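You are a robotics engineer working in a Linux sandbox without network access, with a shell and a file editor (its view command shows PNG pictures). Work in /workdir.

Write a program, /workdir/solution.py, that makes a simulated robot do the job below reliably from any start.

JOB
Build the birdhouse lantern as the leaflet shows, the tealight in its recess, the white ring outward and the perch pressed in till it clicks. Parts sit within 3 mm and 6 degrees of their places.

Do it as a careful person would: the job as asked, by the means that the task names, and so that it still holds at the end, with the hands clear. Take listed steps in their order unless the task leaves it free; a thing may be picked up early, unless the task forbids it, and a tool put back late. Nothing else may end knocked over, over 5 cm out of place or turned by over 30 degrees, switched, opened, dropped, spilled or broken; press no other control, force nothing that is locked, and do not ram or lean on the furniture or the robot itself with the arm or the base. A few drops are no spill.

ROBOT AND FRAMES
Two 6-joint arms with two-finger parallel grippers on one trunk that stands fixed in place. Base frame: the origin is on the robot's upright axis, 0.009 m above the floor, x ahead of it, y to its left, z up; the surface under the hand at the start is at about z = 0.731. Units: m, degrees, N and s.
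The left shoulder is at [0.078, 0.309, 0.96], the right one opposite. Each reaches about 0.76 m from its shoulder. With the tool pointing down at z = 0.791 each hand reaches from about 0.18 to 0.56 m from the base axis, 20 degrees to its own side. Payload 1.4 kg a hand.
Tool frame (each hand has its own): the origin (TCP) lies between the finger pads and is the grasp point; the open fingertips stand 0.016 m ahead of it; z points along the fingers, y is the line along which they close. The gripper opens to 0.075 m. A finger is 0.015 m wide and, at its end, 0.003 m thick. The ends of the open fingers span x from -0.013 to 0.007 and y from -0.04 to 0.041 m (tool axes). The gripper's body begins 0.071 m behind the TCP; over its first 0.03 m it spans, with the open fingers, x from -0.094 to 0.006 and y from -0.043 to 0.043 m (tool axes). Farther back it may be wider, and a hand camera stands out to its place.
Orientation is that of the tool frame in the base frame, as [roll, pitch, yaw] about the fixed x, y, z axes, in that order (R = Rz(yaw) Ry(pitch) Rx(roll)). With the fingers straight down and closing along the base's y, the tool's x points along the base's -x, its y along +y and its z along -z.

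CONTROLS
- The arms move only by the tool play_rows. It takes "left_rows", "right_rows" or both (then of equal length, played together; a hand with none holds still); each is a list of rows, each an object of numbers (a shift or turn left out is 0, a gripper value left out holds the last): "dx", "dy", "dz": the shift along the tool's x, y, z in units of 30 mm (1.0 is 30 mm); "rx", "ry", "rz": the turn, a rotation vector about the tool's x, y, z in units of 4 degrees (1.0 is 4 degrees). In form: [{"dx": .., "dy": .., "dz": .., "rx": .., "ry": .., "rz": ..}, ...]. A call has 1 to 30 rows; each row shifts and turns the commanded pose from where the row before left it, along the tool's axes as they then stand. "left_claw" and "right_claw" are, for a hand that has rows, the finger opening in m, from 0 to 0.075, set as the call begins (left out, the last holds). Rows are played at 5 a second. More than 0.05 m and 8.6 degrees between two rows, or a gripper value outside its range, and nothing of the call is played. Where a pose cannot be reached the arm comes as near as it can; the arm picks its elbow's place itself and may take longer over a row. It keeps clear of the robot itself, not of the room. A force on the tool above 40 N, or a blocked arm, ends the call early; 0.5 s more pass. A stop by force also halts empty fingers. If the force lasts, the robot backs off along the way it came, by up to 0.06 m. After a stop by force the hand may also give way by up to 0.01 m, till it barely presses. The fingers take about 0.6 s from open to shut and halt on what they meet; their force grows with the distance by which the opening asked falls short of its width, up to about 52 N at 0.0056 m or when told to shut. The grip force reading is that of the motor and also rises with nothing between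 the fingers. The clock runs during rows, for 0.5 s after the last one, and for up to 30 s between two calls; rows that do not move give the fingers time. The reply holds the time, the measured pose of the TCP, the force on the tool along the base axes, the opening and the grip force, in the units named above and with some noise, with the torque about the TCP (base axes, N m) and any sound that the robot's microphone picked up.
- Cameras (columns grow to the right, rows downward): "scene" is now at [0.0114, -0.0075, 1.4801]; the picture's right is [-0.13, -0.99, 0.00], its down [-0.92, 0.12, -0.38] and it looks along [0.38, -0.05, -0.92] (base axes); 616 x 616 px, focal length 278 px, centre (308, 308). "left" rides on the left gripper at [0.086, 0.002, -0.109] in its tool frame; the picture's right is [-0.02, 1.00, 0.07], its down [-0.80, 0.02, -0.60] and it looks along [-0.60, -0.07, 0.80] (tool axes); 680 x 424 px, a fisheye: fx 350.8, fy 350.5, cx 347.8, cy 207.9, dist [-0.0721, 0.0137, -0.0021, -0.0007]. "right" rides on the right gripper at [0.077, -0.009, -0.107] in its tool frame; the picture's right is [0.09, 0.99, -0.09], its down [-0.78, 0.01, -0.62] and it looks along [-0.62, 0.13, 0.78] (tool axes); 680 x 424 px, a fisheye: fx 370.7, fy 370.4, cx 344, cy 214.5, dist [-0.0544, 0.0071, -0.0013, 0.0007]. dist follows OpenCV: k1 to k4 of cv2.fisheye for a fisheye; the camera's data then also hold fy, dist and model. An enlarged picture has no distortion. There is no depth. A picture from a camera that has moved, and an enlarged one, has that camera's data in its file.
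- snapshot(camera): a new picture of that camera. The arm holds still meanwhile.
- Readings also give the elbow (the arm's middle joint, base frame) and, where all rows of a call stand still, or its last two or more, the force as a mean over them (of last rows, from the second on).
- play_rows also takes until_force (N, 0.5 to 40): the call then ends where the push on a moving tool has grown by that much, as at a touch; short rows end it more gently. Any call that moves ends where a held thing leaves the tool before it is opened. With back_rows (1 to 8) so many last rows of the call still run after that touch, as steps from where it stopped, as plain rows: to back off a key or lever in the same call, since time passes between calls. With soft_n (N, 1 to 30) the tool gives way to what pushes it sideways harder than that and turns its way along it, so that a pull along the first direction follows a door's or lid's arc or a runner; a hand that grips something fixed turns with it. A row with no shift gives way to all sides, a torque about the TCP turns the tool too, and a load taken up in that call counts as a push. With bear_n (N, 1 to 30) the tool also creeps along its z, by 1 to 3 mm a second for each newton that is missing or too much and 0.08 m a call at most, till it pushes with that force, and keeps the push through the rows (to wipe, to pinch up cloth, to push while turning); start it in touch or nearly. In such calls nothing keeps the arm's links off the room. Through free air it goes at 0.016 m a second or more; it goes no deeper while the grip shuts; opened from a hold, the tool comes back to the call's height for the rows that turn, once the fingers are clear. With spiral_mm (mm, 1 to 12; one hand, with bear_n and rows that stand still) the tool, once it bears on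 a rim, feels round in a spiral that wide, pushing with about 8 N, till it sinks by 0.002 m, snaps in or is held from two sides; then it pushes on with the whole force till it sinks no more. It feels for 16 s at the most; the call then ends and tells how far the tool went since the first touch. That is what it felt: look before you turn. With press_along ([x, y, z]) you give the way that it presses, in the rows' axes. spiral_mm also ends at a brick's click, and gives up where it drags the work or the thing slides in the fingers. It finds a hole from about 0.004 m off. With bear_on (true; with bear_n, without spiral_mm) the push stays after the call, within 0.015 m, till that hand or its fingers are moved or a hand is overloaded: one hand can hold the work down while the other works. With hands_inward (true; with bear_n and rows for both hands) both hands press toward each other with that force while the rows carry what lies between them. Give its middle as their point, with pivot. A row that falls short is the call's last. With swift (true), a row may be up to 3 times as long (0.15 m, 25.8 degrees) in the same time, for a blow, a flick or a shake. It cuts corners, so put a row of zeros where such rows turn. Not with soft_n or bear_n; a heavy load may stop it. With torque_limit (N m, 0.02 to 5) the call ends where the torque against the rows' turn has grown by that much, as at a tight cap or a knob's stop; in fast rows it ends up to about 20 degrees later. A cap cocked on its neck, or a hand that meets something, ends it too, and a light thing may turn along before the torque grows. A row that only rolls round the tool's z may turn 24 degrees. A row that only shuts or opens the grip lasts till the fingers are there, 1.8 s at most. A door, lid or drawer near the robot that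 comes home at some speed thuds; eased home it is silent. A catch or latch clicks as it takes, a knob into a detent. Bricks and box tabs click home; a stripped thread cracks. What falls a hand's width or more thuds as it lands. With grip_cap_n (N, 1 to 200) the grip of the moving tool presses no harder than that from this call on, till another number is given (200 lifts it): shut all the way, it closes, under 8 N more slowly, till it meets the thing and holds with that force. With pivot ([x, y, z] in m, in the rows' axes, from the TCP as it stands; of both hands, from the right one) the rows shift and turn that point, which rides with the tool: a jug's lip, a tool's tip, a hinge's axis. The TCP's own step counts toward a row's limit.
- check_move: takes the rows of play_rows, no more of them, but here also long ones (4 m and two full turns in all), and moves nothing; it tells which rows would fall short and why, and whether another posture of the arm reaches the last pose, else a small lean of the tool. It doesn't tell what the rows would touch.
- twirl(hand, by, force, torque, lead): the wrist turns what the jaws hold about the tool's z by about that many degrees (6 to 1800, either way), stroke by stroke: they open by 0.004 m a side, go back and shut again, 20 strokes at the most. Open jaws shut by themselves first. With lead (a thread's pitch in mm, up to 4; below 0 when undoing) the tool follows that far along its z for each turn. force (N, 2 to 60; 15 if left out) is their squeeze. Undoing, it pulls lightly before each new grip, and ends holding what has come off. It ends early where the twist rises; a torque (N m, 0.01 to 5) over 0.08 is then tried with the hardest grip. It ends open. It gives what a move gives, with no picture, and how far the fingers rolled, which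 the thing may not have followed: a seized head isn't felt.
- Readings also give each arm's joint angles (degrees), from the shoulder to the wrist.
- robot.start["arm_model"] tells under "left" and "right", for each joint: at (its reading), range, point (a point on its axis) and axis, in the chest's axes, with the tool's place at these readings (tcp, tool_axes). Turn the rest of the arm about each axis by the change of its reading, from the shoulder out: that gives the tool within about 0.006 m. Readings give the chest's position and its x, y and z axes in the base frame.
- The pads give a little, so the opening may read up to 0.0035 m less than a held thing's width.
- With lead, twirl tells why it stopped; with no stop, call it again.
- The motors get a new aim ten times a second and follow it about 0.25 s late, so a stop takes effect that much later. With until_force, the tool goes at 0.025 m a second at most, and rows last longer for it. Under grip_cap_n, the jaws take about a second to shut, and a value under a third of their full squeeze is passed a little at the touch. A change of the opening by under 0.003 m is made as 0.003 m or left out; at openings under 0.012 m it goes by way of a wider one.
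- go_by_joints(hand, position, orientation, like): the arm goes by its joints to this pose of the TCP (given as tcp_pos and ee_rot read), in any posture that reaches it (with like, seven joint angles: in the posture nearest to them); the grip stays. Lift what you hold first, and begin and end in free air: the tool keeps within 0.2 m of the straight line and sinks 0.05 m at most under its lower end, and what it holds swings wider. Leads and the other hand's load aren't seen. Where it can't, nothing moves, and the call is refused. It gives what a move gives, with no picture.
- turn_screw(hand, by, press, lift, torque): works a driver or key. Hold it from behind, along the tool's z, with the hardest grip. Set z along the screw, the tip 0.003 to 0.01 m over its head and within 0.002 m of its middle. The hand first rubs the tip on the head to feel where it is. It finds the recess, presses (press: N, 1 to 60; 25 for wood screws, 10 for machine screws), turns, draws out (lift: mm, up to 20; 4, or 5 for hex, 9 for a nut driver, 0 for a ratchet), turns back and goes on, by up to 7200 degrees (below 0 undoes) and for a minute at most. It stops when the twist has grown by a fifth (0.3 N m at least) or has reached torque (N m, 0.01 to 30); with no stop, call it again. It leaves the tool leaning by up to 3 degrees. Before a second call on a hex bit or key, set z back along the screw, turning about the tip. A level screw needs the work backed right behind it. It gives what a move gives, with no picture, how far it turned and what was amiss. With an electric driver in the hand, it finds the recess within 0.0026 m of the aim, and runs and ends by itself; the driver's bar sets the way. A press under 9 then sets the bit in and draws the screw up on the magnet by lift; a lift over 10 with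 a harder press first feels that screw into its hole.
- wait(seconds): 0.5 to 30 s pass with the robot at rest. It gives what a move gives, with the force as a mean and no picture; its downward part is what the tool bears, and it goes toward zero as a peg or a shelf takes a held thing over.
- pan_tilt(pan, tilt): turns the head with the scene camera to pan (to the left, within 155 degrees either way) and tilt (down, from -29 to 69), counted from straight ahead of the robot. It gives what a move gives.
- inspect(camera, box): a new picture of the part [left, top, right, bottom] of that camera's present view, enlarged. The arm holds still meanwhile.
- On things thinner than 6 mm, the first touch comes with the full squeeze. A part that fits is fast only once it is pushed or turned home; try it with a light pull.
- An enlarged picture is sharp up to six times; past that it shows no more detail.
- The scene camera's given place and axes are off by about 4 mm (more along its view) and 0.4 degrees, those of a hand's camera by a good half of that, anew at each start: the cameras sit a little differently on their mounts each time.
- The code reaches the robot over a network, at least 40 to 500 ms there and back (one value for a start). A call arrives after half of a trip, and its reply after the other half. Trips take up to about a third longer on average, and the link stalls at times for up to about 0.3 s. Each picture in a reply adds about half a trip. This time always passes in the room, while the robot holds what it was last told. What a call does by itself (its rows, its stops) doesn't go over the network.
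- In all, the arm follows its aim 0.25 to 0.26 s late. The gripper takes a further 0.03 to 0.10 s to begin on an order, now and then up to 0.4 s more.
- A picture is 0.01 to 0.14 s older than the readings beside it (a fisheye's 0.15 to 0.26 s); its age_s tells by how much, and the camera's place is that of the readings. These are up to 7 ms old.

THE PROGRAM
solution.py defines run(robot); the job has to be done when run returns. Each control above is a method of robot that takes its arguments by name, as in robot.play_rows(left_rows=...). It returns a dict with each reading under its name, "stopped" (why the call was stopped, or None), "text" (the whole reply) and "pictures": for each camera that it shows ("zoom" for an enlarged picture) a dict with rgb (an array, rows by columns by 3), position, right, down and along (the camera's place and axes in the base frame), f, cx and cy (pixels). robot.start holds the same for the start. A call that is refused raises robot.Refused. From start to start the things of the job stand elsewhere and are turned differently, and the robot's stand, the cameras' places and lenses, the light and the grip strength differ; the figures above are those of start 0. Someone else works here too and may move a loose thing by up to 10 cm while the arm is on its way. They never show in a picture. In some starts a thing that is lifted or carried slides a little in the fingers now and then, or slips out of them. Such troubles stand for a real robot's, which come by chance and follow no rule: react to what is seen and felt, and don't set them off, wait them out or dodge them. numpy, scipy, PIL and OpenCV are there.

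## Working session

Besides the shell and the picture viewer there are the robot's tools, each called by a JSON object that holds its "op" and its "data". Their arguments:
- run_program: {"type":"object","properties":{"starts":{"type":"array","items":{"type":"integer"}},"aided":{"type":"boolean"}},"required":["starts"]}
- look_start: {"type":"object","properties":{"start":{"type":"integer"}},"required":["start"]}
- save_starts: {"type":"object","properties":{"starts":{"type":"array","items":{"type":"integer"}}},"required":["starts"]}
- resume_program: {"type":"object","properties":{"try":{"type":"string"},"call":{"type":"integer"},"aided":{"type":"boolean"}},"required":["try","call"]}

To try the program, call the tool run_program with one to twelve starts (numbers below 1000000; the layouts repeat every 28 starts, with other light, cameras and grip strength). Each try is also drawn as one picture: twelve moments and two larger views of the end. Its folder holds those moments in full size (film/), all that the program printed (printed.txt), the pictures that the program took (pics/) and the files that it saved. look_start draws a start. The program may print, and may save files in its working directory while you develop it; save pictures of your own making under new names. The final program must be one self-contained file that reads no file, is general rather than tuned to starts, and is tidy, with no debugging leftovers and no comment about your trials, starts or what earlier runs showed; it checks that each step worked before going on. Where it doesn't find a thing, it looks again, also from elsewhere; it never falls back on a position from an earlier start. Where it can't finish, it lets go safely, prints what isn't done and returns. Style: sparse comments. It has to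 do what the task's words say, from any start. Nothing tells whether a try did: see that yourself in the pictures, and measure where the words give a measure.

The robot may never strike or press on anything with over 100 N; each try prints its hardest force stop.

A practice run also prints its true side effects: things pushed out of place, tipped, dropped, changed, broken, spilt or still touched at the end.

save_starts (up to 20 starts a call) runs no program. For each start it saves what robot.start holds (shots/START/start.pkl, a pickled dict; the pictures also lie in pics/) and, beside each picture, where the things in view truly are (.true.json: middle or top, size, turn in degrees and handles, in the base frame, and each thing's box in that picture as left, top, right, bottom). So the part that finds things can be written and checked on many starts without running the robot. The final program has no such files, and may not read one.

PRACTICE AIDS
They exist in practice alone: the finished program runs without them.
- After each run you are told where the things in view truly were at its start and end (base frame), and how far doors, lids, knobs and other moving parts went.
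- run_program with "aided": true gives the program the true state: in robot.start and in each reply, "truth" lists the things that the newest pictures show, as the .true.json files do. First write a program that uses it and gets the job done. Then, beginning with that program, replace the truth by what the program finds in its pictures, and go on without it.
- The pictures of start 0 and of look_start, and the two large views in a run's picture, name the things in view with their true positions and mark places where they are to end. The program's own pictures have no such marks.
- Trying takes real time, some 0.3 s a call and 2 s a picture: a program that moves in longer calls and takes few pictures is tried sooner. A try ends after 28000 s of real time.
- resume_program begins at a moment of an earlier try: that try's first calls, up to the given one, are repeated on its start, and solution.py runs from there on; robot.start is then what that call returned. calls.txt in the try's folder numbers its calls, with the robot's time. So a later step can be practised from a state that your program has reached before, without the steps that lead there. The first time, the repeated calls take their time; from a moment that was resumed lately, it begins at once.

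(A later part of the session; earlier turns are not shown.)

```bash
cd /workdir && sed -n 215,375p src/h_plan.py
```

```text
    def distance(self, points, things):
        found = points[..., 2] - self.site.level
        for thing in (*things, *self.site.clutter):
            found = np.minimum(found, thing.distance(points))
        return found

    def cost(self, arm, stations, opening, things):
        """The cost of each way of taking the tool through the stations: endless if out of reach or blocked."""
        cost = np.max([posture_cost(arm.hand, T) for T in stations], 0)
        crowding, opening = np.zeros(len(cost)), np.broadcast_to(opening, len(cost))
        for T in stations:
            k = np.flatnonzero(np.isfinite(cost + crowding))
            if len(k):
                gaps, radii = self.gaps(arm, T[k], opening[k], things)
                crowding[k] = np.maximum(crowding[k], 0.7 * shortfall(gaps[:, radii < 0.005].min(1), 0.0003, 0.004)
                                         + 2.5 * shortfall(gaps[:, radii > 0.005].min(1), 0.004, 0.03))
        return cost + crowding

    def floored(self, T):
        """The tool at T, raised a little if its fingertips would meet the bench."""
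        height = apply(T, FINGERTIPS)[..., 2].min(-1) - self.site.level
        return shifted(T, np.clip(0.0014 - height, 0, MOST_RAISE)[..., None] * Z)

    def approach(self, T):
        """The stations of a tool that picks something up at T, or sets it down there."""
        return [self.floored(T), backed(T, 0.02), backed(T, STANDOFF), shifted(T, Z * LIFT)]

    def skews(self, part):
        """The turns and leans that the shutting fingers may give a part, with their costs. A rack turns along."""
        most, rate = {"tealight": (0, 0), "bird": (20, 0.6), "post": (15, 0.3)}.get(part.kind, (30, 0.3))
        yaws, leans = np.arange(-most, most + 1, 5) * DEG, [0]
        if part.home is not None:
            yaws = [0]
        elif part.parent:
            turned = gap(self.site.first_places[part.parent].T, part.parent.T)[5]
            yaws = yaws[(yaws == 0) | (abs(turned + yaws) < MOST_RACK_TURN)]
            if part.kind in WALLS:
                leans += [side * SLOT_PLAY - part.T[2, 1] for side in (1, -1)]
        return sorted((abs(yaw) / DEG * rate + 8 * abs(lean), (yaw, lean)) for yaw in yaws for lean in leans)

    def picks(self, arm, part, grasps):
        """For each grasp, the cost of picking the part up with it, and the skew that brings it into reach."""
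        costs, skews = np.full(len(grasps.T), np.inf), np.zeros((len(grasps.T), 2))
        if part.held:
            costs[-1] = 0 if part.parent is arm else np.inf
            return costs, skews
        for extra, skew in self.skews(part):
            k = np.flatnonzero((costs > extra) & (extra < costs.min() + 4))
            T, openings = grasps.skewed(part, k, *skew)
            cost = extra + self.cost(arm, self.approach(T), openings, self.site.standing)
            better = cost < costs[k]
            costs[k[better]], skews[k[better]] = cost[better], skew
        return costs + grasps.costs + grasps.shunned, skews

    def places(self, arm, seats, grasps, things):
        """For each grasp, the cost of putting the part in the best of the seats, that seat, and how far it slides."""
        ways, perch = list(itertools.product(seats, SLIDES.get(seats[0].kind, (0,)))), seats[0].kind == "perch"
        costs = np.full((len(ways), len(grasps.T)), np.inf)
        for cost, (seat, slide) in zip(costs, ways):
            k = np.flatnonzero(costs.min(0) > 60 * slide + 0.3)
            T, above = (drawn_out(seat, d) @ grasps.T[k] for d in (slide, depth_of(seat) + HOVER))
            sight = unit(apply(T, arm.lens.seat[:3, 3]) - seat.origin)
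            stations = [T, above, backed(T, 0.035)] + [shifted(above, Z * SHOWN)] * perch
            cost[k] = (self.cost(arm, stations, grasps.openings[k] - 0.004, things) + 60 * slide + 0.6 * (1 + T[:, 2, 2])
                       + (1.5 * (sight @ way_out(seat) < 0.3) if perch else shortfall(norm(sight[:, :2]), -0.1, 0.35)))
        if perch and np.isfinite(costs.min()):
            way, k = np.unravel_index(costs.argmin(), costs.shape)
            costs += self.backing(arm.other, seats[0], [*things, arm.at(ways[way][0].T @ grasps.T[k])])[0]
        return costs.min(0) + grasps.shunned, [ways[k] for k in costs.argmin(0)]

    def touches(self, arm, R, points, way, things):
        """Poses that set the shut fingertips on the points in these attitudes to push that way, with their costs."""
        tips = apply(pose(R=R), FINGERTIPS)
        T = pose(points - tips[np.arange(len(R)), (tips @ way).argmax(1)], R)
        stations = [shifted(T, -way * d) for d in (0.004, HOVER)]
        return self.cost(arm, stations, 0, things) + 0.7 * shortfall(R[:, :, 2] @ way, 0.1, 1) ** 0.5, T

    def backing(self, arm, seat, things):
        """The cost and the pose of setting the shut fingers against the house right behind the perch."""
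        R = attitudes(*grid(range(0, 360, 10), range(5, 81, 10), range(0, 360, 20)).T)
        costs, T = self.touches(arm, R[R[:, :, 2] @ way_out(seat) > 0.1], seat.place((0.088, 0, 0)), way_out(seat), things)
        return costs.min(), T[costs.argmin()]

    def handover(self, giver, grasps, first, second):
        """The cost of handing the part from one grasp to the other, and the giving tool's pose for it."""
        taker, across = giver.other, inverse(grasps.T[first]) @ grasps.T[second]
        T = meeting_poses(giver.hand)
        cost = posture_cost(giver.hand, T) + posture_cost(taker.hand, T @ across)
        cost[apply(T @ across, -WRIST_TO_TCP)[:, 1] * SIDE[taker.hand] < 0.07] = np.inf
        T = T[cheapest(cost, 12)]
        cost = sum(self.cost(arm, [tool, tool @ pose(-Z * STANDOFF)], grasps.openings[k], self.site.standing)
                   for arm, tool, k in ((giver, T, first), (taker, T @ across, second)))
        return (cost.min(), T[cost.argmin()]) if len(T) else (np.inf, None)

    def relay(self, part, grasps, picks, places):
        """The plan to set the part down where it can best be taken anew, with the cost of its whole way."""
        things, rest = [t for t in self.site.things if t is not part], resting(part.kind, part.scale)[0]
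        x, y, yaw = grid(np.arange(0.26, 0.57, 0.05), np.arange(-0.4, 0.41, 0.05), np.arange(0, 360, 30) * DEG).T
        spots = pose(np.c_[x, y, 0 * x + self.site.level], turn(yaw[:, None] * Z)) @ rest
        points = apply(spots, part.shape.points[::3] * part.scale)
        free = np.min([thing.distance(points).min(1) for thing in things + self.site.clutter], 0) > 0.012
        spots = spots[free & self.site.on_bench(points).all(1)]
        middles, radii = hand_balls(grasps.openings)
        heights = (apply(rest @ grasps.T, middles)[..., 2] - radii).min(1)

        def visits(ways, drop=0.0):
            """For each spot, the cheapest of these grasps there: its cost, its arm and its number."""
            blocked, above = np.where(heights + drop < -MOST_RAISE, np.inf, 0), shifted(spots, Z * drop)
            options = [(costs[k], arm, k) for arm, costs in ways.items() for k in cheapest(costs + blocked, 5)]
            table = np.array([np.full(len(spots), np.inf)] + [
                cost + self.cost(arm, self.approach(above @ grasps.T[k])[::2], grasps.openings[k], things)
                for cost, arm, k in options])
            return table.min(0), [([None] + options)[i] for i in table.argmin(0)]

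        down, choices = visits({arm: costs for arm, (costs, _) in picks.items()}, 0.006 * part.held)
        total = RELAY_COST + down + visits({arm: costs + grasps.costs for arm, (costs, _) in places.items()})[0]
        if not np.isfinite(total).any():
            return Plan(np.inf, part)
        _, arm, k = choices[total.argmin()]
        return Plan(total.min(), part, grasps, arm, [k], (), picks[arm][1][k], part.at(spots[total.argmin()]))

    def free_place(self, arm):
        """A place on the bench where the arm can lay its load as it holds it."""
        part, things = arm.load, self.site.standing
        options = grid(np.arange(0.26, 0.57, 0.05), np.arange(-0.4, 0.41, 0.05), range(-60, 61, 30), (50, 70, 90), (-90, 0, 90))
        T = pose(options[:, :3] * (1, 1, 0), attitudes(*options[:, 2:].T))
        points, (middles, radii) = apply(T @ part.seat, part.shape.points * part.scale), hand_balls(arm.opening + SPARE)
        rise = self.site.level - np.minimum(points[..., 2].min(1), (apply(T, middles)[..., 2] - radii).min(1) - 0.005)
        T, points = shifted(T, rise[:, None] * Z), points[:, ::3] + rise[:, None, None] * Z
        crowded = np.min([thing.distance(points).min(1) for thing in things + self.site.clutter], 0) < 0.015
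        cost = 40 * points[..., 2].mean(1) + 20 * (crowded | ~self.site.on_bench(points).all(1))
        cost += self.cost(arm, self.approach(T), arm.opening + SPARE, things)
        if not np.isfinite(cost.min()):
            raise Trouble(f"there is no place for the {part.kind}")
        return part.at(T[cost.argmin()] @ part.seat)

    def plan(self, part, grasps, picks, places):
        """The cheapest way to the seat: straight there, by way of the bench, or changing hands once or twice."""
        best = Plan(np.inf, part)
        for changes, arm in itertools.product(range(1 if part.kind in RELAYED[:2] else 3), self.site.arms):
            (first, skews), (last, ways) = picks[arm], places[arm.other if changes == 1 else arm]
            for cost, holds in grasps.chains(first + HANDOVER_COST * changes, last, changes, best.cost):
                if cost >= best.cost - 0.2:
                    break
                pairs = zip((arm, arm.other), holds, holds[1:])
                meetings = [self.handover(giver, grasps, a, b) for giver, a, b in pairs]
                cost += sum(extra for extra, _ in meetings)
                if cost < best.cost:
                    best = Plan(cost, part, grasps, arm, holds, [T for _, T in meetings], skews[holds[0]], *ways[holds[-1]])
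        picking, placing = (min(costs.min() for costs, _ in ways.values()) for ways in (picks, places))
        if part.kind in RELAYED and best.cost > picking + placing + RELAY_COST:
            best = min(best, self.relay(part, grasps, picks, places), key=lambda plan: plan.cost)
        return dataclasses.replace(best, placing=placing)

    def plans(self, parts, seat_groups):
        """A table of plans for taking each of these like parts to each group of seats."""
        grasps, arms = Grasps(parts[0], self.flops), self.site.arms
        things = [thing for thing in self.site.things if [thing] != parts]
        picks = [{arm: self.picks(arm, part, grasps) for arm in arms} for part in parts]
        places = [{arm: self.places(arm, seats, grasps, things) for arm in arms} for seats in seat_groups]
        return [[self.plan(part, grasps, pick, place) for place in places] for part, pick in zip(parts, picks)]
```

```bash
cd /workdir && sed -n 1,310p src/i_job.py
```

```text
# ---------------------------------------------------------------- the job

ORDER = ("tealight", "post", "low wall", "entrance wall", "gable wall", "perch", "roof", "bird")
TIPS = {"post": [(0, 0, -11)], "low wall": [(-34, 0, 0), (34, 0, 0)], "gable wall": [(-42, 0, 0), (42, 0, 0)],
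        "entrance wall": [(-42, 0, 0), (42, 0, 0)], "roof": [(0, -42, 53), (0, 42, 53)], "perch": [(7, 0, 0)]}
PECKS = np.array([(0, 0)] * 4 + [(0, 1), (0, -1), (1, 0), (-1, 0), (0, 0), (0, 0), (0, 2), (0, -2)]) * 0.0006
MOST_SETBACKS, MOST_REPEATS, MOST_DRAGS, MOST_PUSH = 30, 6, 10, 31


def squeeze_for(part):
    return 6 if part.kind == "tealight" else 200


def tips_of(part):
    """The points of a part that go into its place first."""
    return np.array(TIPS.get(part.kind, [(0, 0, 0)])) * part.scale / 1000


def draggable(part):
    return not (part.parent or part.askew or part.kind in ("post", "bird") and lean_of(part.T) < 45 * DEG)


def sits_in(part):
    miss = gap(part.home, part.seat)
    return norm(miss[:3]) < 0.0026 and norm(miss[3:] * (1, 1, part.kind != "tealight")) < 6 * DEG


class Job:
    def __init__(self, robot):
        self.site = Site(robot)
        self.planner, self.mishaps = Planner(self.site), (Trouble, robot.Refused, ValueError)
        self.order, self.floor, self.front, self.hold = list(ORDER), None, 0, None
        self.drags, self.hunts = collections.Counter(), collections.Counter()

    # ---- where things belong

    def seats(self, kind):
        """The places for parts of that kind, each as the group of its equally good seats."""
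        front, (wall,), (roof,) = self.front, self.site.all_of("entrance wall"), self.site.all_of("roof")
        parent = {"perch": wall, "bird": roof}.get(kind, self.floor)
        spots = {
            "tealight": [[(0, 0, 10.5, yaw) for yaw in range(0, 360, 45)]],
            "post": [[(x, y, 16, 180 + 90 * k)] for k, (x, y) in enumerate(SOCKETS)],
            "low wall": [[(x, 0, 16, yaw) for yaw in (90, -90)] for x in (50, -50)],
            "entrance wall": [[(0, 42 * front, 16, 90 + 90 * front)]],
            "gable wall": [[(0, -42 * front, 16, yaw) for yaw in (0, 180)]],
            "perch": [[(0, -2, 40, 90)]],
            "roof": [[(0, 0, 87.3, yaw) for yaw in (0, 180)]],
            "bird": [[(0, 0, 63.8, 0 if wall.T[:3, 0] @ roof.T[:3, 0] > 0 else 180)]],
        }[kind]
        rolls = pose(R=turn(np.arange(0, 360, 60 if kind == "perch" else 360)[:, None] * DEG * X))
        return [[Part(kind, spot(*place, parent.scale) @ roll, parent.scale, parent) for place in group for roll in rolls]
                for group in spots]

    def house(self):
        return self.site.riders(self.floor)

    def loose(self, kind):
        return [part for part in self.site.all_of(kind) if self.floor not in part.chain]

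    def free_seats(self, kind):
        return [group for group in self.seats(kind)
                if all(norm(part.origin - group[0].origin) > 0.01 for part in self.house() if part.kind == kind)]

    def next_plan(self, kind):
        loose, free = self.loose(kind), self.free_seats(kind)
        table = self.planner.plans([p for p in loose if p.held] or [p for p in loose if not p.lost] or loose, free)
        matchings = [[row[k] for row, k in zip(table, order)] for order in itertools.permutations(range(len(free)), len(table))]
        return min(min(matchings, key=lambda plans: sum(min(p.cost, 15) for p in plans)), key=lambda p: p.cost)

    def rehearse(self, front, limit=np.inf):
        """The cost of the last steps with the entrance on that side of the floor, as far as it is under the limit."""
        self.front, total = front, 0
        before = [(part, part.parent, part.seat) for part in self.site.parts]
        for kind in self.order[3:]:
            if total < limit:
                plan = self.next_plan(kind)
                total += min(plan.cost, STUCK_COST, plan.placing + (8 if draggable(plan.part) else np.inf))
            (part,), seat = self.site.all_of(kind), self.seats(kind)[0][0]
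            part.parent, part.seat = seat.parent, seat.seat
        for part, parent, seat in before:
            part.parent, part.seat = parent, seat
        self.front = 0
        return total

    # ---- moving and taking

    def travel(self, arm, T):
        if norm(gap(arm.T, T)) > 0.002:
            if arm.play(self.planner.route(arm, T))["stopped"] or not alike(arm.T, T, 0.03):
                self.planner.snags[arm] += 1
                raise Trouble(f"the {arm.hand} arm met something on its way")
            self.planner.snags[arm] = 0
            arm.aim = nudged(arm.aim, 0.3 * gap(arm.aim, arm.read))

    def make_way(self, arm, focus, stations):
        """Sends the other hand to where it can watch the focus while this one goes through the stations."""
        self.travel(arm.other, self.planner.lookout(arm.other, focus, np.array([arm.T, *stations])))

    def park(self):
        for arm in sorted(self.site.arms, key=lambda arm: -arm.origin[2]):
            swing, lift = (35, -5) if arm.load else (82, -20)
            self.travel(arm, tool_at(arm.hand, np.array([swing * SIDE[arm.hand], lift, -2 - lift, -20, 0, 0]) * DEG))

    def close_in(self, arm, part):
        """Looks at a part that the arm is about to touch. Any wall in a rack may have come to lean the other way."""
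        if part.held:
            seen = self.site.look([part], self.site.arms, False, [part])
        else:
            group = self.site.riders(part.chain[-1])
            seen = self.site.look(group, [arm], True, [p for p in group if p is part or p.kind in WALLS and p.home is None])
        if seen.get(part, 0) < SEEN:
            self.miss(part, f"the {part.kind} is not where it was")

    def miss(self, part, reason):
        if part.held:
            self.hunts[part] += 1
        elif part.kind in RESTS:
            part.lose()
        raise Trouble(reason)

    def clasp(self, arm, part, grasps, k, skew):
        """Brings the open fingers round the part and shuts them."""
        def goal(short=0.0):
            T = self.planner.floored(grasps.skewed(part, k, *skew)[0])
            return T @ pose(-Z * short) if held else backed(T, short)

        held, yaw, opening, self.hold = part.held, skew[0], grasps.skewed(part, k, *skew)[1], grasps.T[k]
        if opening < arm.opening:
            arm.grip(opening)
        self.travel(arm, goal(STANDOFF))
        arm.grip(opening)
        planned = goal()
        self.close_in(arm, part)
        in_reach = alike(arm.T, goal(STANDOFF), 0.025) and min(joint_room(arm.hand, goal(d)) for d in (0, 0.025)) > DEG
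        if not in_reach or skew[1] and not alike(planned, goal(), 0.006):
            raise Surprise(f"the {part.kind} has shifted")
        arm.move(goal(0.025))
        self.site.look([part], self.site.arms if held else [arm], False)
        arm.steer(goal())
        if abs(yaw) > 6 * DEG:
            arm.grip(0, 7)
        arm.grip(0, squeeze_for(part))
        if not max(grasps.widths[k] - 0.0045, 0.001) < arm.opening < grasps.widths[k] + 0.004 + 0.03 * abs(yaw):
            self.miss(part, f"the fingers missed the {part.kind}")
        if part.kind in WALLS and not held:
            part.chain[-1].put(skewed(part.chain[-1].T, apply(part.T, grasps.contacts[k]), yaw))

    def take(self, arm, part, grasps, k, skew=(0, 0)):
        self.clasp(arm, part, grasps, k, skew)
        part.lodge(arm, inverse(self.planner.floored(part.T @ self.hold)) @ part.T)
        self.hunts[part] = 0

    def fetch(self, plan):
        """Picks the part up and passes it on as planned. Gives the arm that then holds it."""
        arm, part, grasps = plan.arm, plan.part, plan.grasps
        self.hold = grasps.T[plan.holds[0]]
        if part.parent is not arm:
            places = [part] if plan.meetings else [part, plan.seat]
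            self.make_way(arm, entry_of(plan.seat), [place.T @ self.hold for place in places])
            self.take(arm, part, grasps, plan.holds[0], plan.skew)
            arm.move(shifted(arm.T, Z * LIFT), 0.007)
            for seat, *_ in self.seats(part.kind):
                self.draw_back(arm, seat)
            self.check_hold(arm)
        for k, meeting in zip(plan.holds[1:], plan.meetings):
            self.make_way(arm, meeting[:3, 3], [meeting])
            self.travel(arm, meeting)
            self.take(arm.other, part, grasps, k)
            arm.grip(arm.opening + SPARE)
            arm.move(arm.T @ pose(-Z * STANDOFF))
            arm = arm.other
            self.check_hold(arm)
        return arm

    def check_hold(self, arm, setting=()):
        """Finds how the part sits in the hand: by its own camera, or by all of them in a setting of other parts."""
        part = arm.load
        seen = self.site.look([*setting, part], self.site.arms if setting else [arm], bool(setting), [part])
        if seen.get(part, 1) < SEEN or not alike(inverse(part.seat), self.hold, 0.01):
            raise Surprise(f"the {part.kind} does not sit in the hand as planned")

    # ---- rearranging

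    def shove(self, plan):
        """Slides a thing over the bench, gripping it or a part that stands in it."""
        arm, part, root = plan.arm, plan.part, plan.part.chain[-1]
        grip = inverse(root.T) @ part.T @ plan.grasps.T[plan.holds[0]]
        self.make_way(arm, root.middle, slide_way(root.T, plan.seat.T) @ grip)
        self.clasp(arm, part, plan.grasps, plan.holds[0], plan.skew)
        start = arm.T
        for T in slide_way(root.T, plan.seat.T)[1:] @ inverse(root.T) @ start:
            arm.move(T, 0.003)
        root.put(slide_way(root.T, arm.T @ inverse(start) @ root.T)[-1])
        arm.play([nudged(arm.aim, 0.7 * gap(arm.aim, arm.read))])
        arm.grip(arm.opening + SPARE)
        arm.move(backed(arm.T, STANDOFF))
        self.review()

    def rearrange(self, root, burden, bearable, movable=frozenset()):
        """Shoves a thing to where the coming steps are easier, or first a movable one out of its way. Tells whether it did."""
        if self.drags[root] >= MOST_DRAGS or any(arm.load for arm in self.site.arms) or burden(np.inf) < bearable:
            return False
        if not (plan := self.planner.shove(root, burden, movable)):
            return False
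        way = slide_way(root.T, plan.seat.T)
        if blockers := self.planner.in_way(root, way):
            thing, points = blockers.pop(), apply(way, root.shape.points * root.scale)
            return (self.rearrange(thing, lambda _: STUCK_COST * (thing.distance(points).min() < 0.018), 1)
                    or self.rearrange(root, burden, bearable, movable - {thing}))
        self.drags[root] += 1
        self.planner.goals.append(plan.seat.T)
        self.shove(plan)
        return True

    def set_down(self, arm, place):
        part = arm.load
        self.make_way(arm, place.origin, [place.T @ self.hold])
        self.travel(arm, shifted(place.T, Z * HOVER) @ inverse(part.seat))
        self.check_hold(arm, [self.floor])
        self.release(arm, place)
        self.close_in(arm, part)

    def release(self, arm, place):
        arm.steer(shifted(place.T, Z * 0.006) @ inverse(arm.load.seat))
        arm.move(shifted(place.T, -Z * 0.002) @ inverse(arm.load.seat), 0.002)
        arm.load.lodge(None, place.seat)
        arm.grip(arm.opening + SPARE)
        arm.move(backed(arm.T, STANDOFF))

    def lay_aside(self, arm):
        """Lays the arm's load on the bench however it hangs in the fingers."""
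        part, place = arm.load, self.planner.free_place(arm)
        above = shifted(place.T, Z * HOVER) @ inverse(part.seat)
        self.make_way(arm, place.origin, [above])
        self.travel(arm, shifted(above, Z * 0.02))
        if arm.move(shifted(above, Z * (0.006 - HOVER)), 0.004, until_force=12)["stopped"]:
            place = part.at(shifted(part.T, Z * 0.002))
        self.release(arm, place)
        part.lose()

    def drag(self, arm, part, T, shift, force):
        """Slides a part over the bench with the shut fingers, which press down with that force."""
        start = part.middle
        self.make_way(arm, part.middle, [T, swept(arm.hand, T, shift)])
        arm.grip(0)
        self.travel(arm, shifted(T, Z * HOVER))
        for height in (0.008, 0.002):
            self.close_in(arm, part)
            arm.steer(shifted(T, part.middle - start + Z * height))
        lead = lead_for(arm.hand, arm.read, -force * Z) - np.r_[Z, 0 * Z] * 0.003
        arm.play(nudged(arm.aim, np.linspace(0.2, 1, 5)[:, None] * lead))
        arm.play(swept(arm.hand, arm.aim, np.linspace(0, 1, 30)[:, None] * shift))
        arm.play(nudged(arm.aim, np.linspace(0.2, 1, 5)[:, None] * gap(arm.aim, shifted(arm.read, Z * HOVER))))
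        part.lodge(None, shifted(part.seat, shift))
        self.review()

    def bring_nearer(self, plan):
        """Slides the part to where it is easier to take. Tells whether there was such a place."""
        part, planner = plan.part, self.planner
        if not draggable(part) or plan.cost <= plan.placing + DRAG_COST + 1 or self.drags[part] >= MOST_DRAGS:
            return False
        home, grasps, rather_on_top = part.seat, Grasps(part), part.kind == "tealight" or self.drags[part] % 2 == 1

        def after(shift, cost):
            part.seat = shifted(home, shift)
            result, part.seat = cost(), home
            return result + 10 * norm(shift)

        def picking():
            return min(planner.picks(arm, part, grasps)[0].min() for arm in self.site.arms)

        best, choice = plan.cost - 1, None
        for shift in sorted(planner.shifts(part), key=lambda shift: after(shift, picking))[:8]:
            cost = DRAG_COST + after(shift, lambda: self.next_plan(part.kind).cost)
            if cost > best + 1:
                break
            for share, more in ((1, 0), (0.5, DRAG_COST)):
                if cost + more < best:
                    extra, arm, T, force = planner.drag(part, share * shift, rather_on_top)
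                    if cost + more + extra / 2 < best:
                        best, choice = cost + more + extra / 2, (arm, part, T, share * shift, force)
        if choice:
            self.drags[part] += 1
            self.drag(*choice)
        return bool(choice)

    def put_back(self, rack):
        """Slides an empty rack toward its first place. Tells whether it did."""
        away = rack.origin - self.site.first_places[rack].origin
        shifts = [shift for shift in self.planner.shifts(rack) if norm(away + shift) < norm(away) - 0.015]
        for shift in sorted(shifts, key=lambda shift: norm(away + shift) + 0.7 * norm(shift))[:8]:
            cost, arm, T, force = self.planner.drag(rack, shift, self.drags[rack] < MOST_DRAGS)
            if np.isfinite(cost):
                self.drags[rack] += 1
                self.drag(arm, rack, T, shift, force)
                return True
        return False

    # ---- putting in

    def aim_for(self, seat):
        """Sets a wall's seat between the grooves as the posts truly stand."""
        if seat.kind in WALLS:
            posts = [part for part in self.house() if part.kind == "post"]
            grooves = np.concatenate([post.place([(0.008, 0, 0.08), (0, 0.008, 0.08)]) for post in posts])
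            a, b = (grooves[norm(grooves - tip).argmin()] for tip in apply(seat.T, tips_of(seat)))
            seat.put(upright((a + b) / 2 - Z * depth_of(seat), np.arctan2(*(b - a)[1::-1])))
```

```bash
cd /workdir && sed -n 310,600p src/i_job.py
```

```text
            seat.put(upright((a + b) / 2 - Z * depth_of(seat), np.arctan2(*(b - a)[1::-1])))

    def watch(self, arm, seat, touching=False):
        """Looks at the house and the held part. Gives how far the part's tips are from their places.

        The perch is mostly hidden at its hole, so it counts as firm in the hand.
        """
        part, firm = arm.load, seat.kind == "perch"
        seen = self.site.look([*self.house(), part], self.site.arms, not touching, [] if firm else [part], touching)
        self.aim_for(seat)
        misses = apply(part.T, tips_of(part)) - apply(seat.T, tips_of(part))
        self.site.reckon()
        if max(seen.pop(part, 0), firm) < SEEN:
            self.miss(part, f"the {part.kind} is not to be seen in the hand")
        if max(seen.values(), default=0) < SEEN:
            raise Trouble("the house is not where it was")
        if not alike(inverse(part.seat), self.hold, 0.013):
            raise Surprise(f"the {part.kind} has slid in the hand")
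        return misses

    def peck(self, arm, seat):
        """Lines the held part up with its place and sets it a little way in, again and again till it goes.

        Small misses correct the aim. Large ones come from sliding off after the touch, so they hardly count.
        """
        part, depth, way = arm.load, depth_of(seat), way_out(seat)
        across = 2 * np.array([np.cross(Z, way), Z]) if part.kind == "perch" else seat.T[:3, :2].T
        dip, drift = min(0.007, 0.8 * depth), np.zeros(3)
        for offset in PECKS:
            aside, tips = offset @ across - drift, apply(part.seat, tips_of(part))
            arm.steer(tool_for(part, seat, depth + 0.005), tips)
            self.watch(arm, seat)
            arm.steer(shifted(tool_for(part, seat, depth + 0.0015), aside), tips, 0.0003, 6)
            inside = shifted(tool_for(part, seat, depth - dip), aside)
            for _ in range(2):
                if met := arm.move(inside, 0.0012, until_force=7)["stopped"]:
                    arm.ease(*unit(across))
                    arm.move(shifted(arm.T, -way * 0.002), 0.001)
                misses = self.watch(arm, seat, True)
                sunk = depth - (misses @ way).max()
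                if sunk > 0.4 * dip:
                    return
                slip = np.cross(way, np.cross(misses.mean(0), way))
                drift = 0.8 * drift + 0.5 * slip * np.exp(-(norm(slip) / 0.0022) ** 2)
                if met or sunk < 0.001:
                    break
                inside = shifted(arm.T, way * (sunk - dip))
            arm.move(shifted(arm.T, way * 0.005), 0.003)
        raise Trouble(f"the {part.kind} does not go in")

    def lower(self, arm, seat, slide):
        """Takes the part down into its place in stages, easing it sideways where it binds."""
        part, depth = arm.load, depth_of(seat)
        self.make_way(arm, entry_of(seat), [tool_for(part, seat, height) for height in (0, depth + HOVER)])
        self.travel(arm, tool_for(part, seat, depth + HOVER))
        self.watch(arm, seat)
        self.peck(arm, seat)
        for height in np.arange(depth - 0.02, slide + 0.008, -0.022):
            arm.ease(seat.T[:3, 1])
            arm.move(tool_for(part, seat, height), 0.005, until_force=9)
        for _ in range(5):
            arm.move(tool_for(part, seat, slide - 0.0005), 0.003, until_force=9)
            if self.watch(arm, seat, True)[:, 2].max() < slide + 0.0025:
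                return
            arm.ease(seat.T[:3, 0], seat.T[:3, 1])
        raise Trouble(f"the {part.kind} sticks")

    def centre_roof(self, arm):
        """Nothing guides the roof along its ridge, so the open hand round it or the bird slides it to the middle."""
        (roof,), opening = self.site.all_of("roof"), arm.opening
        for _ in range(8):
            self.site.look(self.house(), [], True, [roof])
            ridge = self.floor.T[:3, 1]
            off = (roof.origin - self.floor.origin) @ ridge
            if not 0.0011 < abs(off) < 0.012:
                break
            arm.grip(0)
            arm.steer(shifted(arm.T, -off * ridge), within=0.0003)
            arm.grip(opening)

    def back_up(self, arm, seat):
        """Sets the arm's shut fingers against the gable wall, right behind the perch. Gives their place on it."""
        (wall,), way = self.site.all_of("gable wall"), way_out(seat)
        cost, T = self.planner.backing(arm, seat, [*self.site.things, arm.other])
        if not np.isfinite(cost):
            raise Trouble("the house can't be held from behind")
        back = Body(inverse(wall.T) @ T, wall)
        arm.grip(0)
        self.travel(arm, shifted(back.T, -way * HOVER))
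        self.watch(arm.other, seat)
        arm.steer(shifted(back.T, -way * 0.0015))
        return back

    def squeeze(self, arm, seat, back):
        """Lets both hands push harder and harder along the perch's line. Tells whether it clicked."""
        arms, ways = (arm, arm.other), np.outer((-1, 1), way_out(seat))
        for step in range(30):
            if step % 3 == 2:
                self.watch(arm, seat, True)
            errors = np.array([gap(arm.T, tool_for(arm.load, seat, 0)), gap(arm.other.T, back.T)])
            errors[:, :3] -= ways * (errors[:, :3] * ways).sum() / 2
            reply = arm.play(*([nudged(a.aim, 0.7 * error + lead_for(a.hand, a.read, 1.8 * way))]
                               for a, error, way in zip(arms, errors, ways)))
            if "click" in reply["text"] or "snap" in reply["text"]:
                return True
            if reply["stopped"] or (arm.force - arm.other.force) @ ways[1] > 2 * MOST_PUSH:
                break
        return False

    def press(self, arm, seat):
        """Pushes the perch home while the other hand backs the house."""
        part, depth, way = arm.load, depth_of(seat), way_out(seat)
        shown = shifted(tool_for(part, seat, depth + HOVER), Z * SHOWN)
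        self.make_way(arm, (shown @ part.seat)[:3, 3], [shown])
        self.travel(arm, shown)
        self.check_hold(arm, self.house())
        self.travel(arm, tool_for(part, seat, depth + HOVER))
        back = self.back_up(arm.other, seat)
        try:
            self.peck(arm, seat)
            clicked = self.squeeze(arm, seat, back)
        finally:
            arm.play(*(nudged(a.aim, np.linspace(0.1, 1, 10)[:, None] * gap(a.aim, a.read)) for a in (arm, arm.other)))
            arm.other.move(shifted(arm.other.T, -way * HOVER))
        if not clicked:
            raise Trouble("the perch did not click")

    def draw_back(self, arm, seat):
        """Takes a held part that is at its place out of it again."""
        if arm.load:
            way, step = way_out(seat), gap(arm.load.T, drawn_out(seat, depth_of(seat) + HOVER))[:3]
            if step @ way > 0 and norm(np.cross(step, way)) < 0.02:
                arm.move(shifted(arm.T, way * (step @ way)), 0.006)

    def put_in(self, arm, seat, slide):
        part = arm.load
        try:
            if part.kind == "perch":
                self.press(arm, seat)
            else:
                self.lower(arm, seat, slide)
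        except Trouble:
            self.draw_back(arm, seat)
            raise
        part.lodge(seat.parent, seat.seat, seat.seat)
        arm.grip(arm.opening + SPARE - 0.003)
        if part.kind in ("roof", "bird"):
            self.centre_roof(arm)
        arm.move(backed(arm.T, 0.035))
        for again in (False, True):
            if again:
                part.seat = seat.seat
                self.make_way(arm.other, part.middle, [])
            seen = self.site.look(self.house(), self.site.arms, again, [part])
            if part.kind == "perch" or seen.get(part, 0) > SEEN and all(map(sits_in, part.chain[:-1])):
                return
        self.miss(part, f"the {part.kind} did not stay in its place")

    # ---- searching

    def surveys(self, first):
        """The given survey, then those that the hands' cameras make from above the bench."""
        yield first
        for arm in [arm for arm in self.site.arms if not arm.load]:
            for swing in (20, -15, -50):
                with contextlib.suppress(Trouble):
                    self.travel(arm, tool_at(arm.hand, np.array([swing * SIDE[arm.hand], 22, -8, -14, 0, 0]) * DEG))
                    yield from self.site.glance(arm)
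            self.park()

    def hunt(self, part, scene):
        """Searches for a lost part, first in the scene camera's survey. Each search in a row is more thorough."""
        enough = LIKELY + 0.12 * self.hunts[part]
        self.hunts[part] += 1
        found, traces = [(FOUND, None)], Traces(self.site, scene, part.kind) if part.haunts else None
        for survey in self.surveys(scene):
            survey.traces = traces
            for batch in survey.sightings(part):
                found = best_first(found + batch)
                if found[0][0] > enough:
                    return found[0][1]
        return found[0][1]

    def review(self):
        """Backs off and finds out how things stand."""
        for arm in self.site.arms:
            if not arm.load and arm.squeezing and arm.opening > 0.001:
                arm.grip(arm.opening + 0.012)
        self.park()
        scene = self.site.recheck()
        for part in [part for part in self.site.parts if part.lost]:
            if match := self.hunt(part, scene):
                part.lodge(match.parent, match.seat)
                part.askew, part.signs = match.askew, match.signs
                scene.blockers.append(part)

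    # ---- the course of the work

    def step(self, kind):
        """Does the next thing that gets a part of this kind nearer to its place."""
        if all(part.lost for part in self.loose(kind)):
            raise Trouble(f"the {kind} is not to be found")
        rack = next((part.parent for part in self.loose(kind) if part.parent and not part.held), None)
        burden = functools.partial(self.planner.burden, rack, kind)
        if rack and self.rearrange(rack, burden, 18 if self.drags[rack] else 8, {self.floor, *self.loose("roof")}):
            return
        if kind in WALLS[1:] and not self.front:
            if self.rearrange(self.floor, lambda limit: min(self.rehearse(front, limit) for front in (1, -1)), 24):
                return
            self.front = min((1, -1), key=self.rehearse)
        plan = self.next_plan(kind)
        if self.bring_nearer(plan):
            return
        if not np.isfinite(plan.cost) or plan.part.held and self.hunts[plan.part] > 2:
            if plan.part.held:
                self.lay_aside(plan.part.parent)
            elif not plan.part.parent:
                plan.part.lose()
            raise Trouble(f"there is no way to take the {kind} to its place")
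        try:
            arm = self.fetch(plan)
            if plan.seat.parent:
                self.put_in(arm, plan.seat, plan.slide)
                self.planner.flops.clear()
            else:
                self.set_down(arm, plan.seat)
        except Trouble as trouble:
            if not isinstance(trouble, Surprise):
                self.planner.flops.append(self.hold)
            raise

    def undone(self):
        return [kind for kind in self.order if not self.floor or self.loose(kind)]

    def prepare(self):
        """The two high walls are one step. One that is hard to reach goes first, while the other can still move the rack."""
        self.park()
        self.site.find_kit()
        self.floor = self.site.parts[0]
        self.order[3:5] = sorted(ORDER[3:5], key=lambda kind: -max(self.planner.strain(*self.site.all_of(kind)), 16))
        for arm in self.site.arms:
            self.site.calibrate(arm)

    def build(self):
        setbacks, sure = collections.Counter(), not any(part.lost for part in self.site.parts)
        while self.undone() or not sure:
            try:
                if sure:
                    self.step(self.undone()[0])
                    sure = bool(self.undone())
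                else:
                    self.review()
                    sure = True
            except self.mishaps as mishap:
                print("Setback:", mishap)
                setbacks[str(mishap)] += 1
                if setbacks[str(mishap)] > MOST_REPEATS or setbacks.total() > MOST_SETBACKS:
                    raise
                sure = isinstance(mishap, Surprise)

    def tidy(self):
        """Puts back the racks that had to be emptied away from their places."""
        for rack in [thing for thing in self.drags if thing.kind.endswith("rack")]:
            while self.planner.astray(rack):
                if self.drags[rack] > MOST_DRAGS + 2 or not self.put_back(rack):
                    raise Trouble(f"the {rack.kind} can't be put back")
                self.build()

    def stand_down(self):
        """Empties the hands and takes them clear of the bench."""
        for arm in self.site.arms:
            with contextlib.suppress(*self.mishaps):
                if arm.load:
                    self.lay_aside(arm)
                elif arm.squeezing:
                    arm.grip(arm.opening + 0.012)
        with contextlib.suppress(*self.mishaps):
            self.park()


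def run(robot):
    job = Job(robot)
    try:
        job.prepare()
        job.build()
        job.tidy()
    except job.mishaps as mishap:
        print("Giving up:", mishap)
    finally:
        job.stand_down()
    print("Not in place: " + ", ".join(job.undone()) if job.undone() else "The lantern is built.")
```

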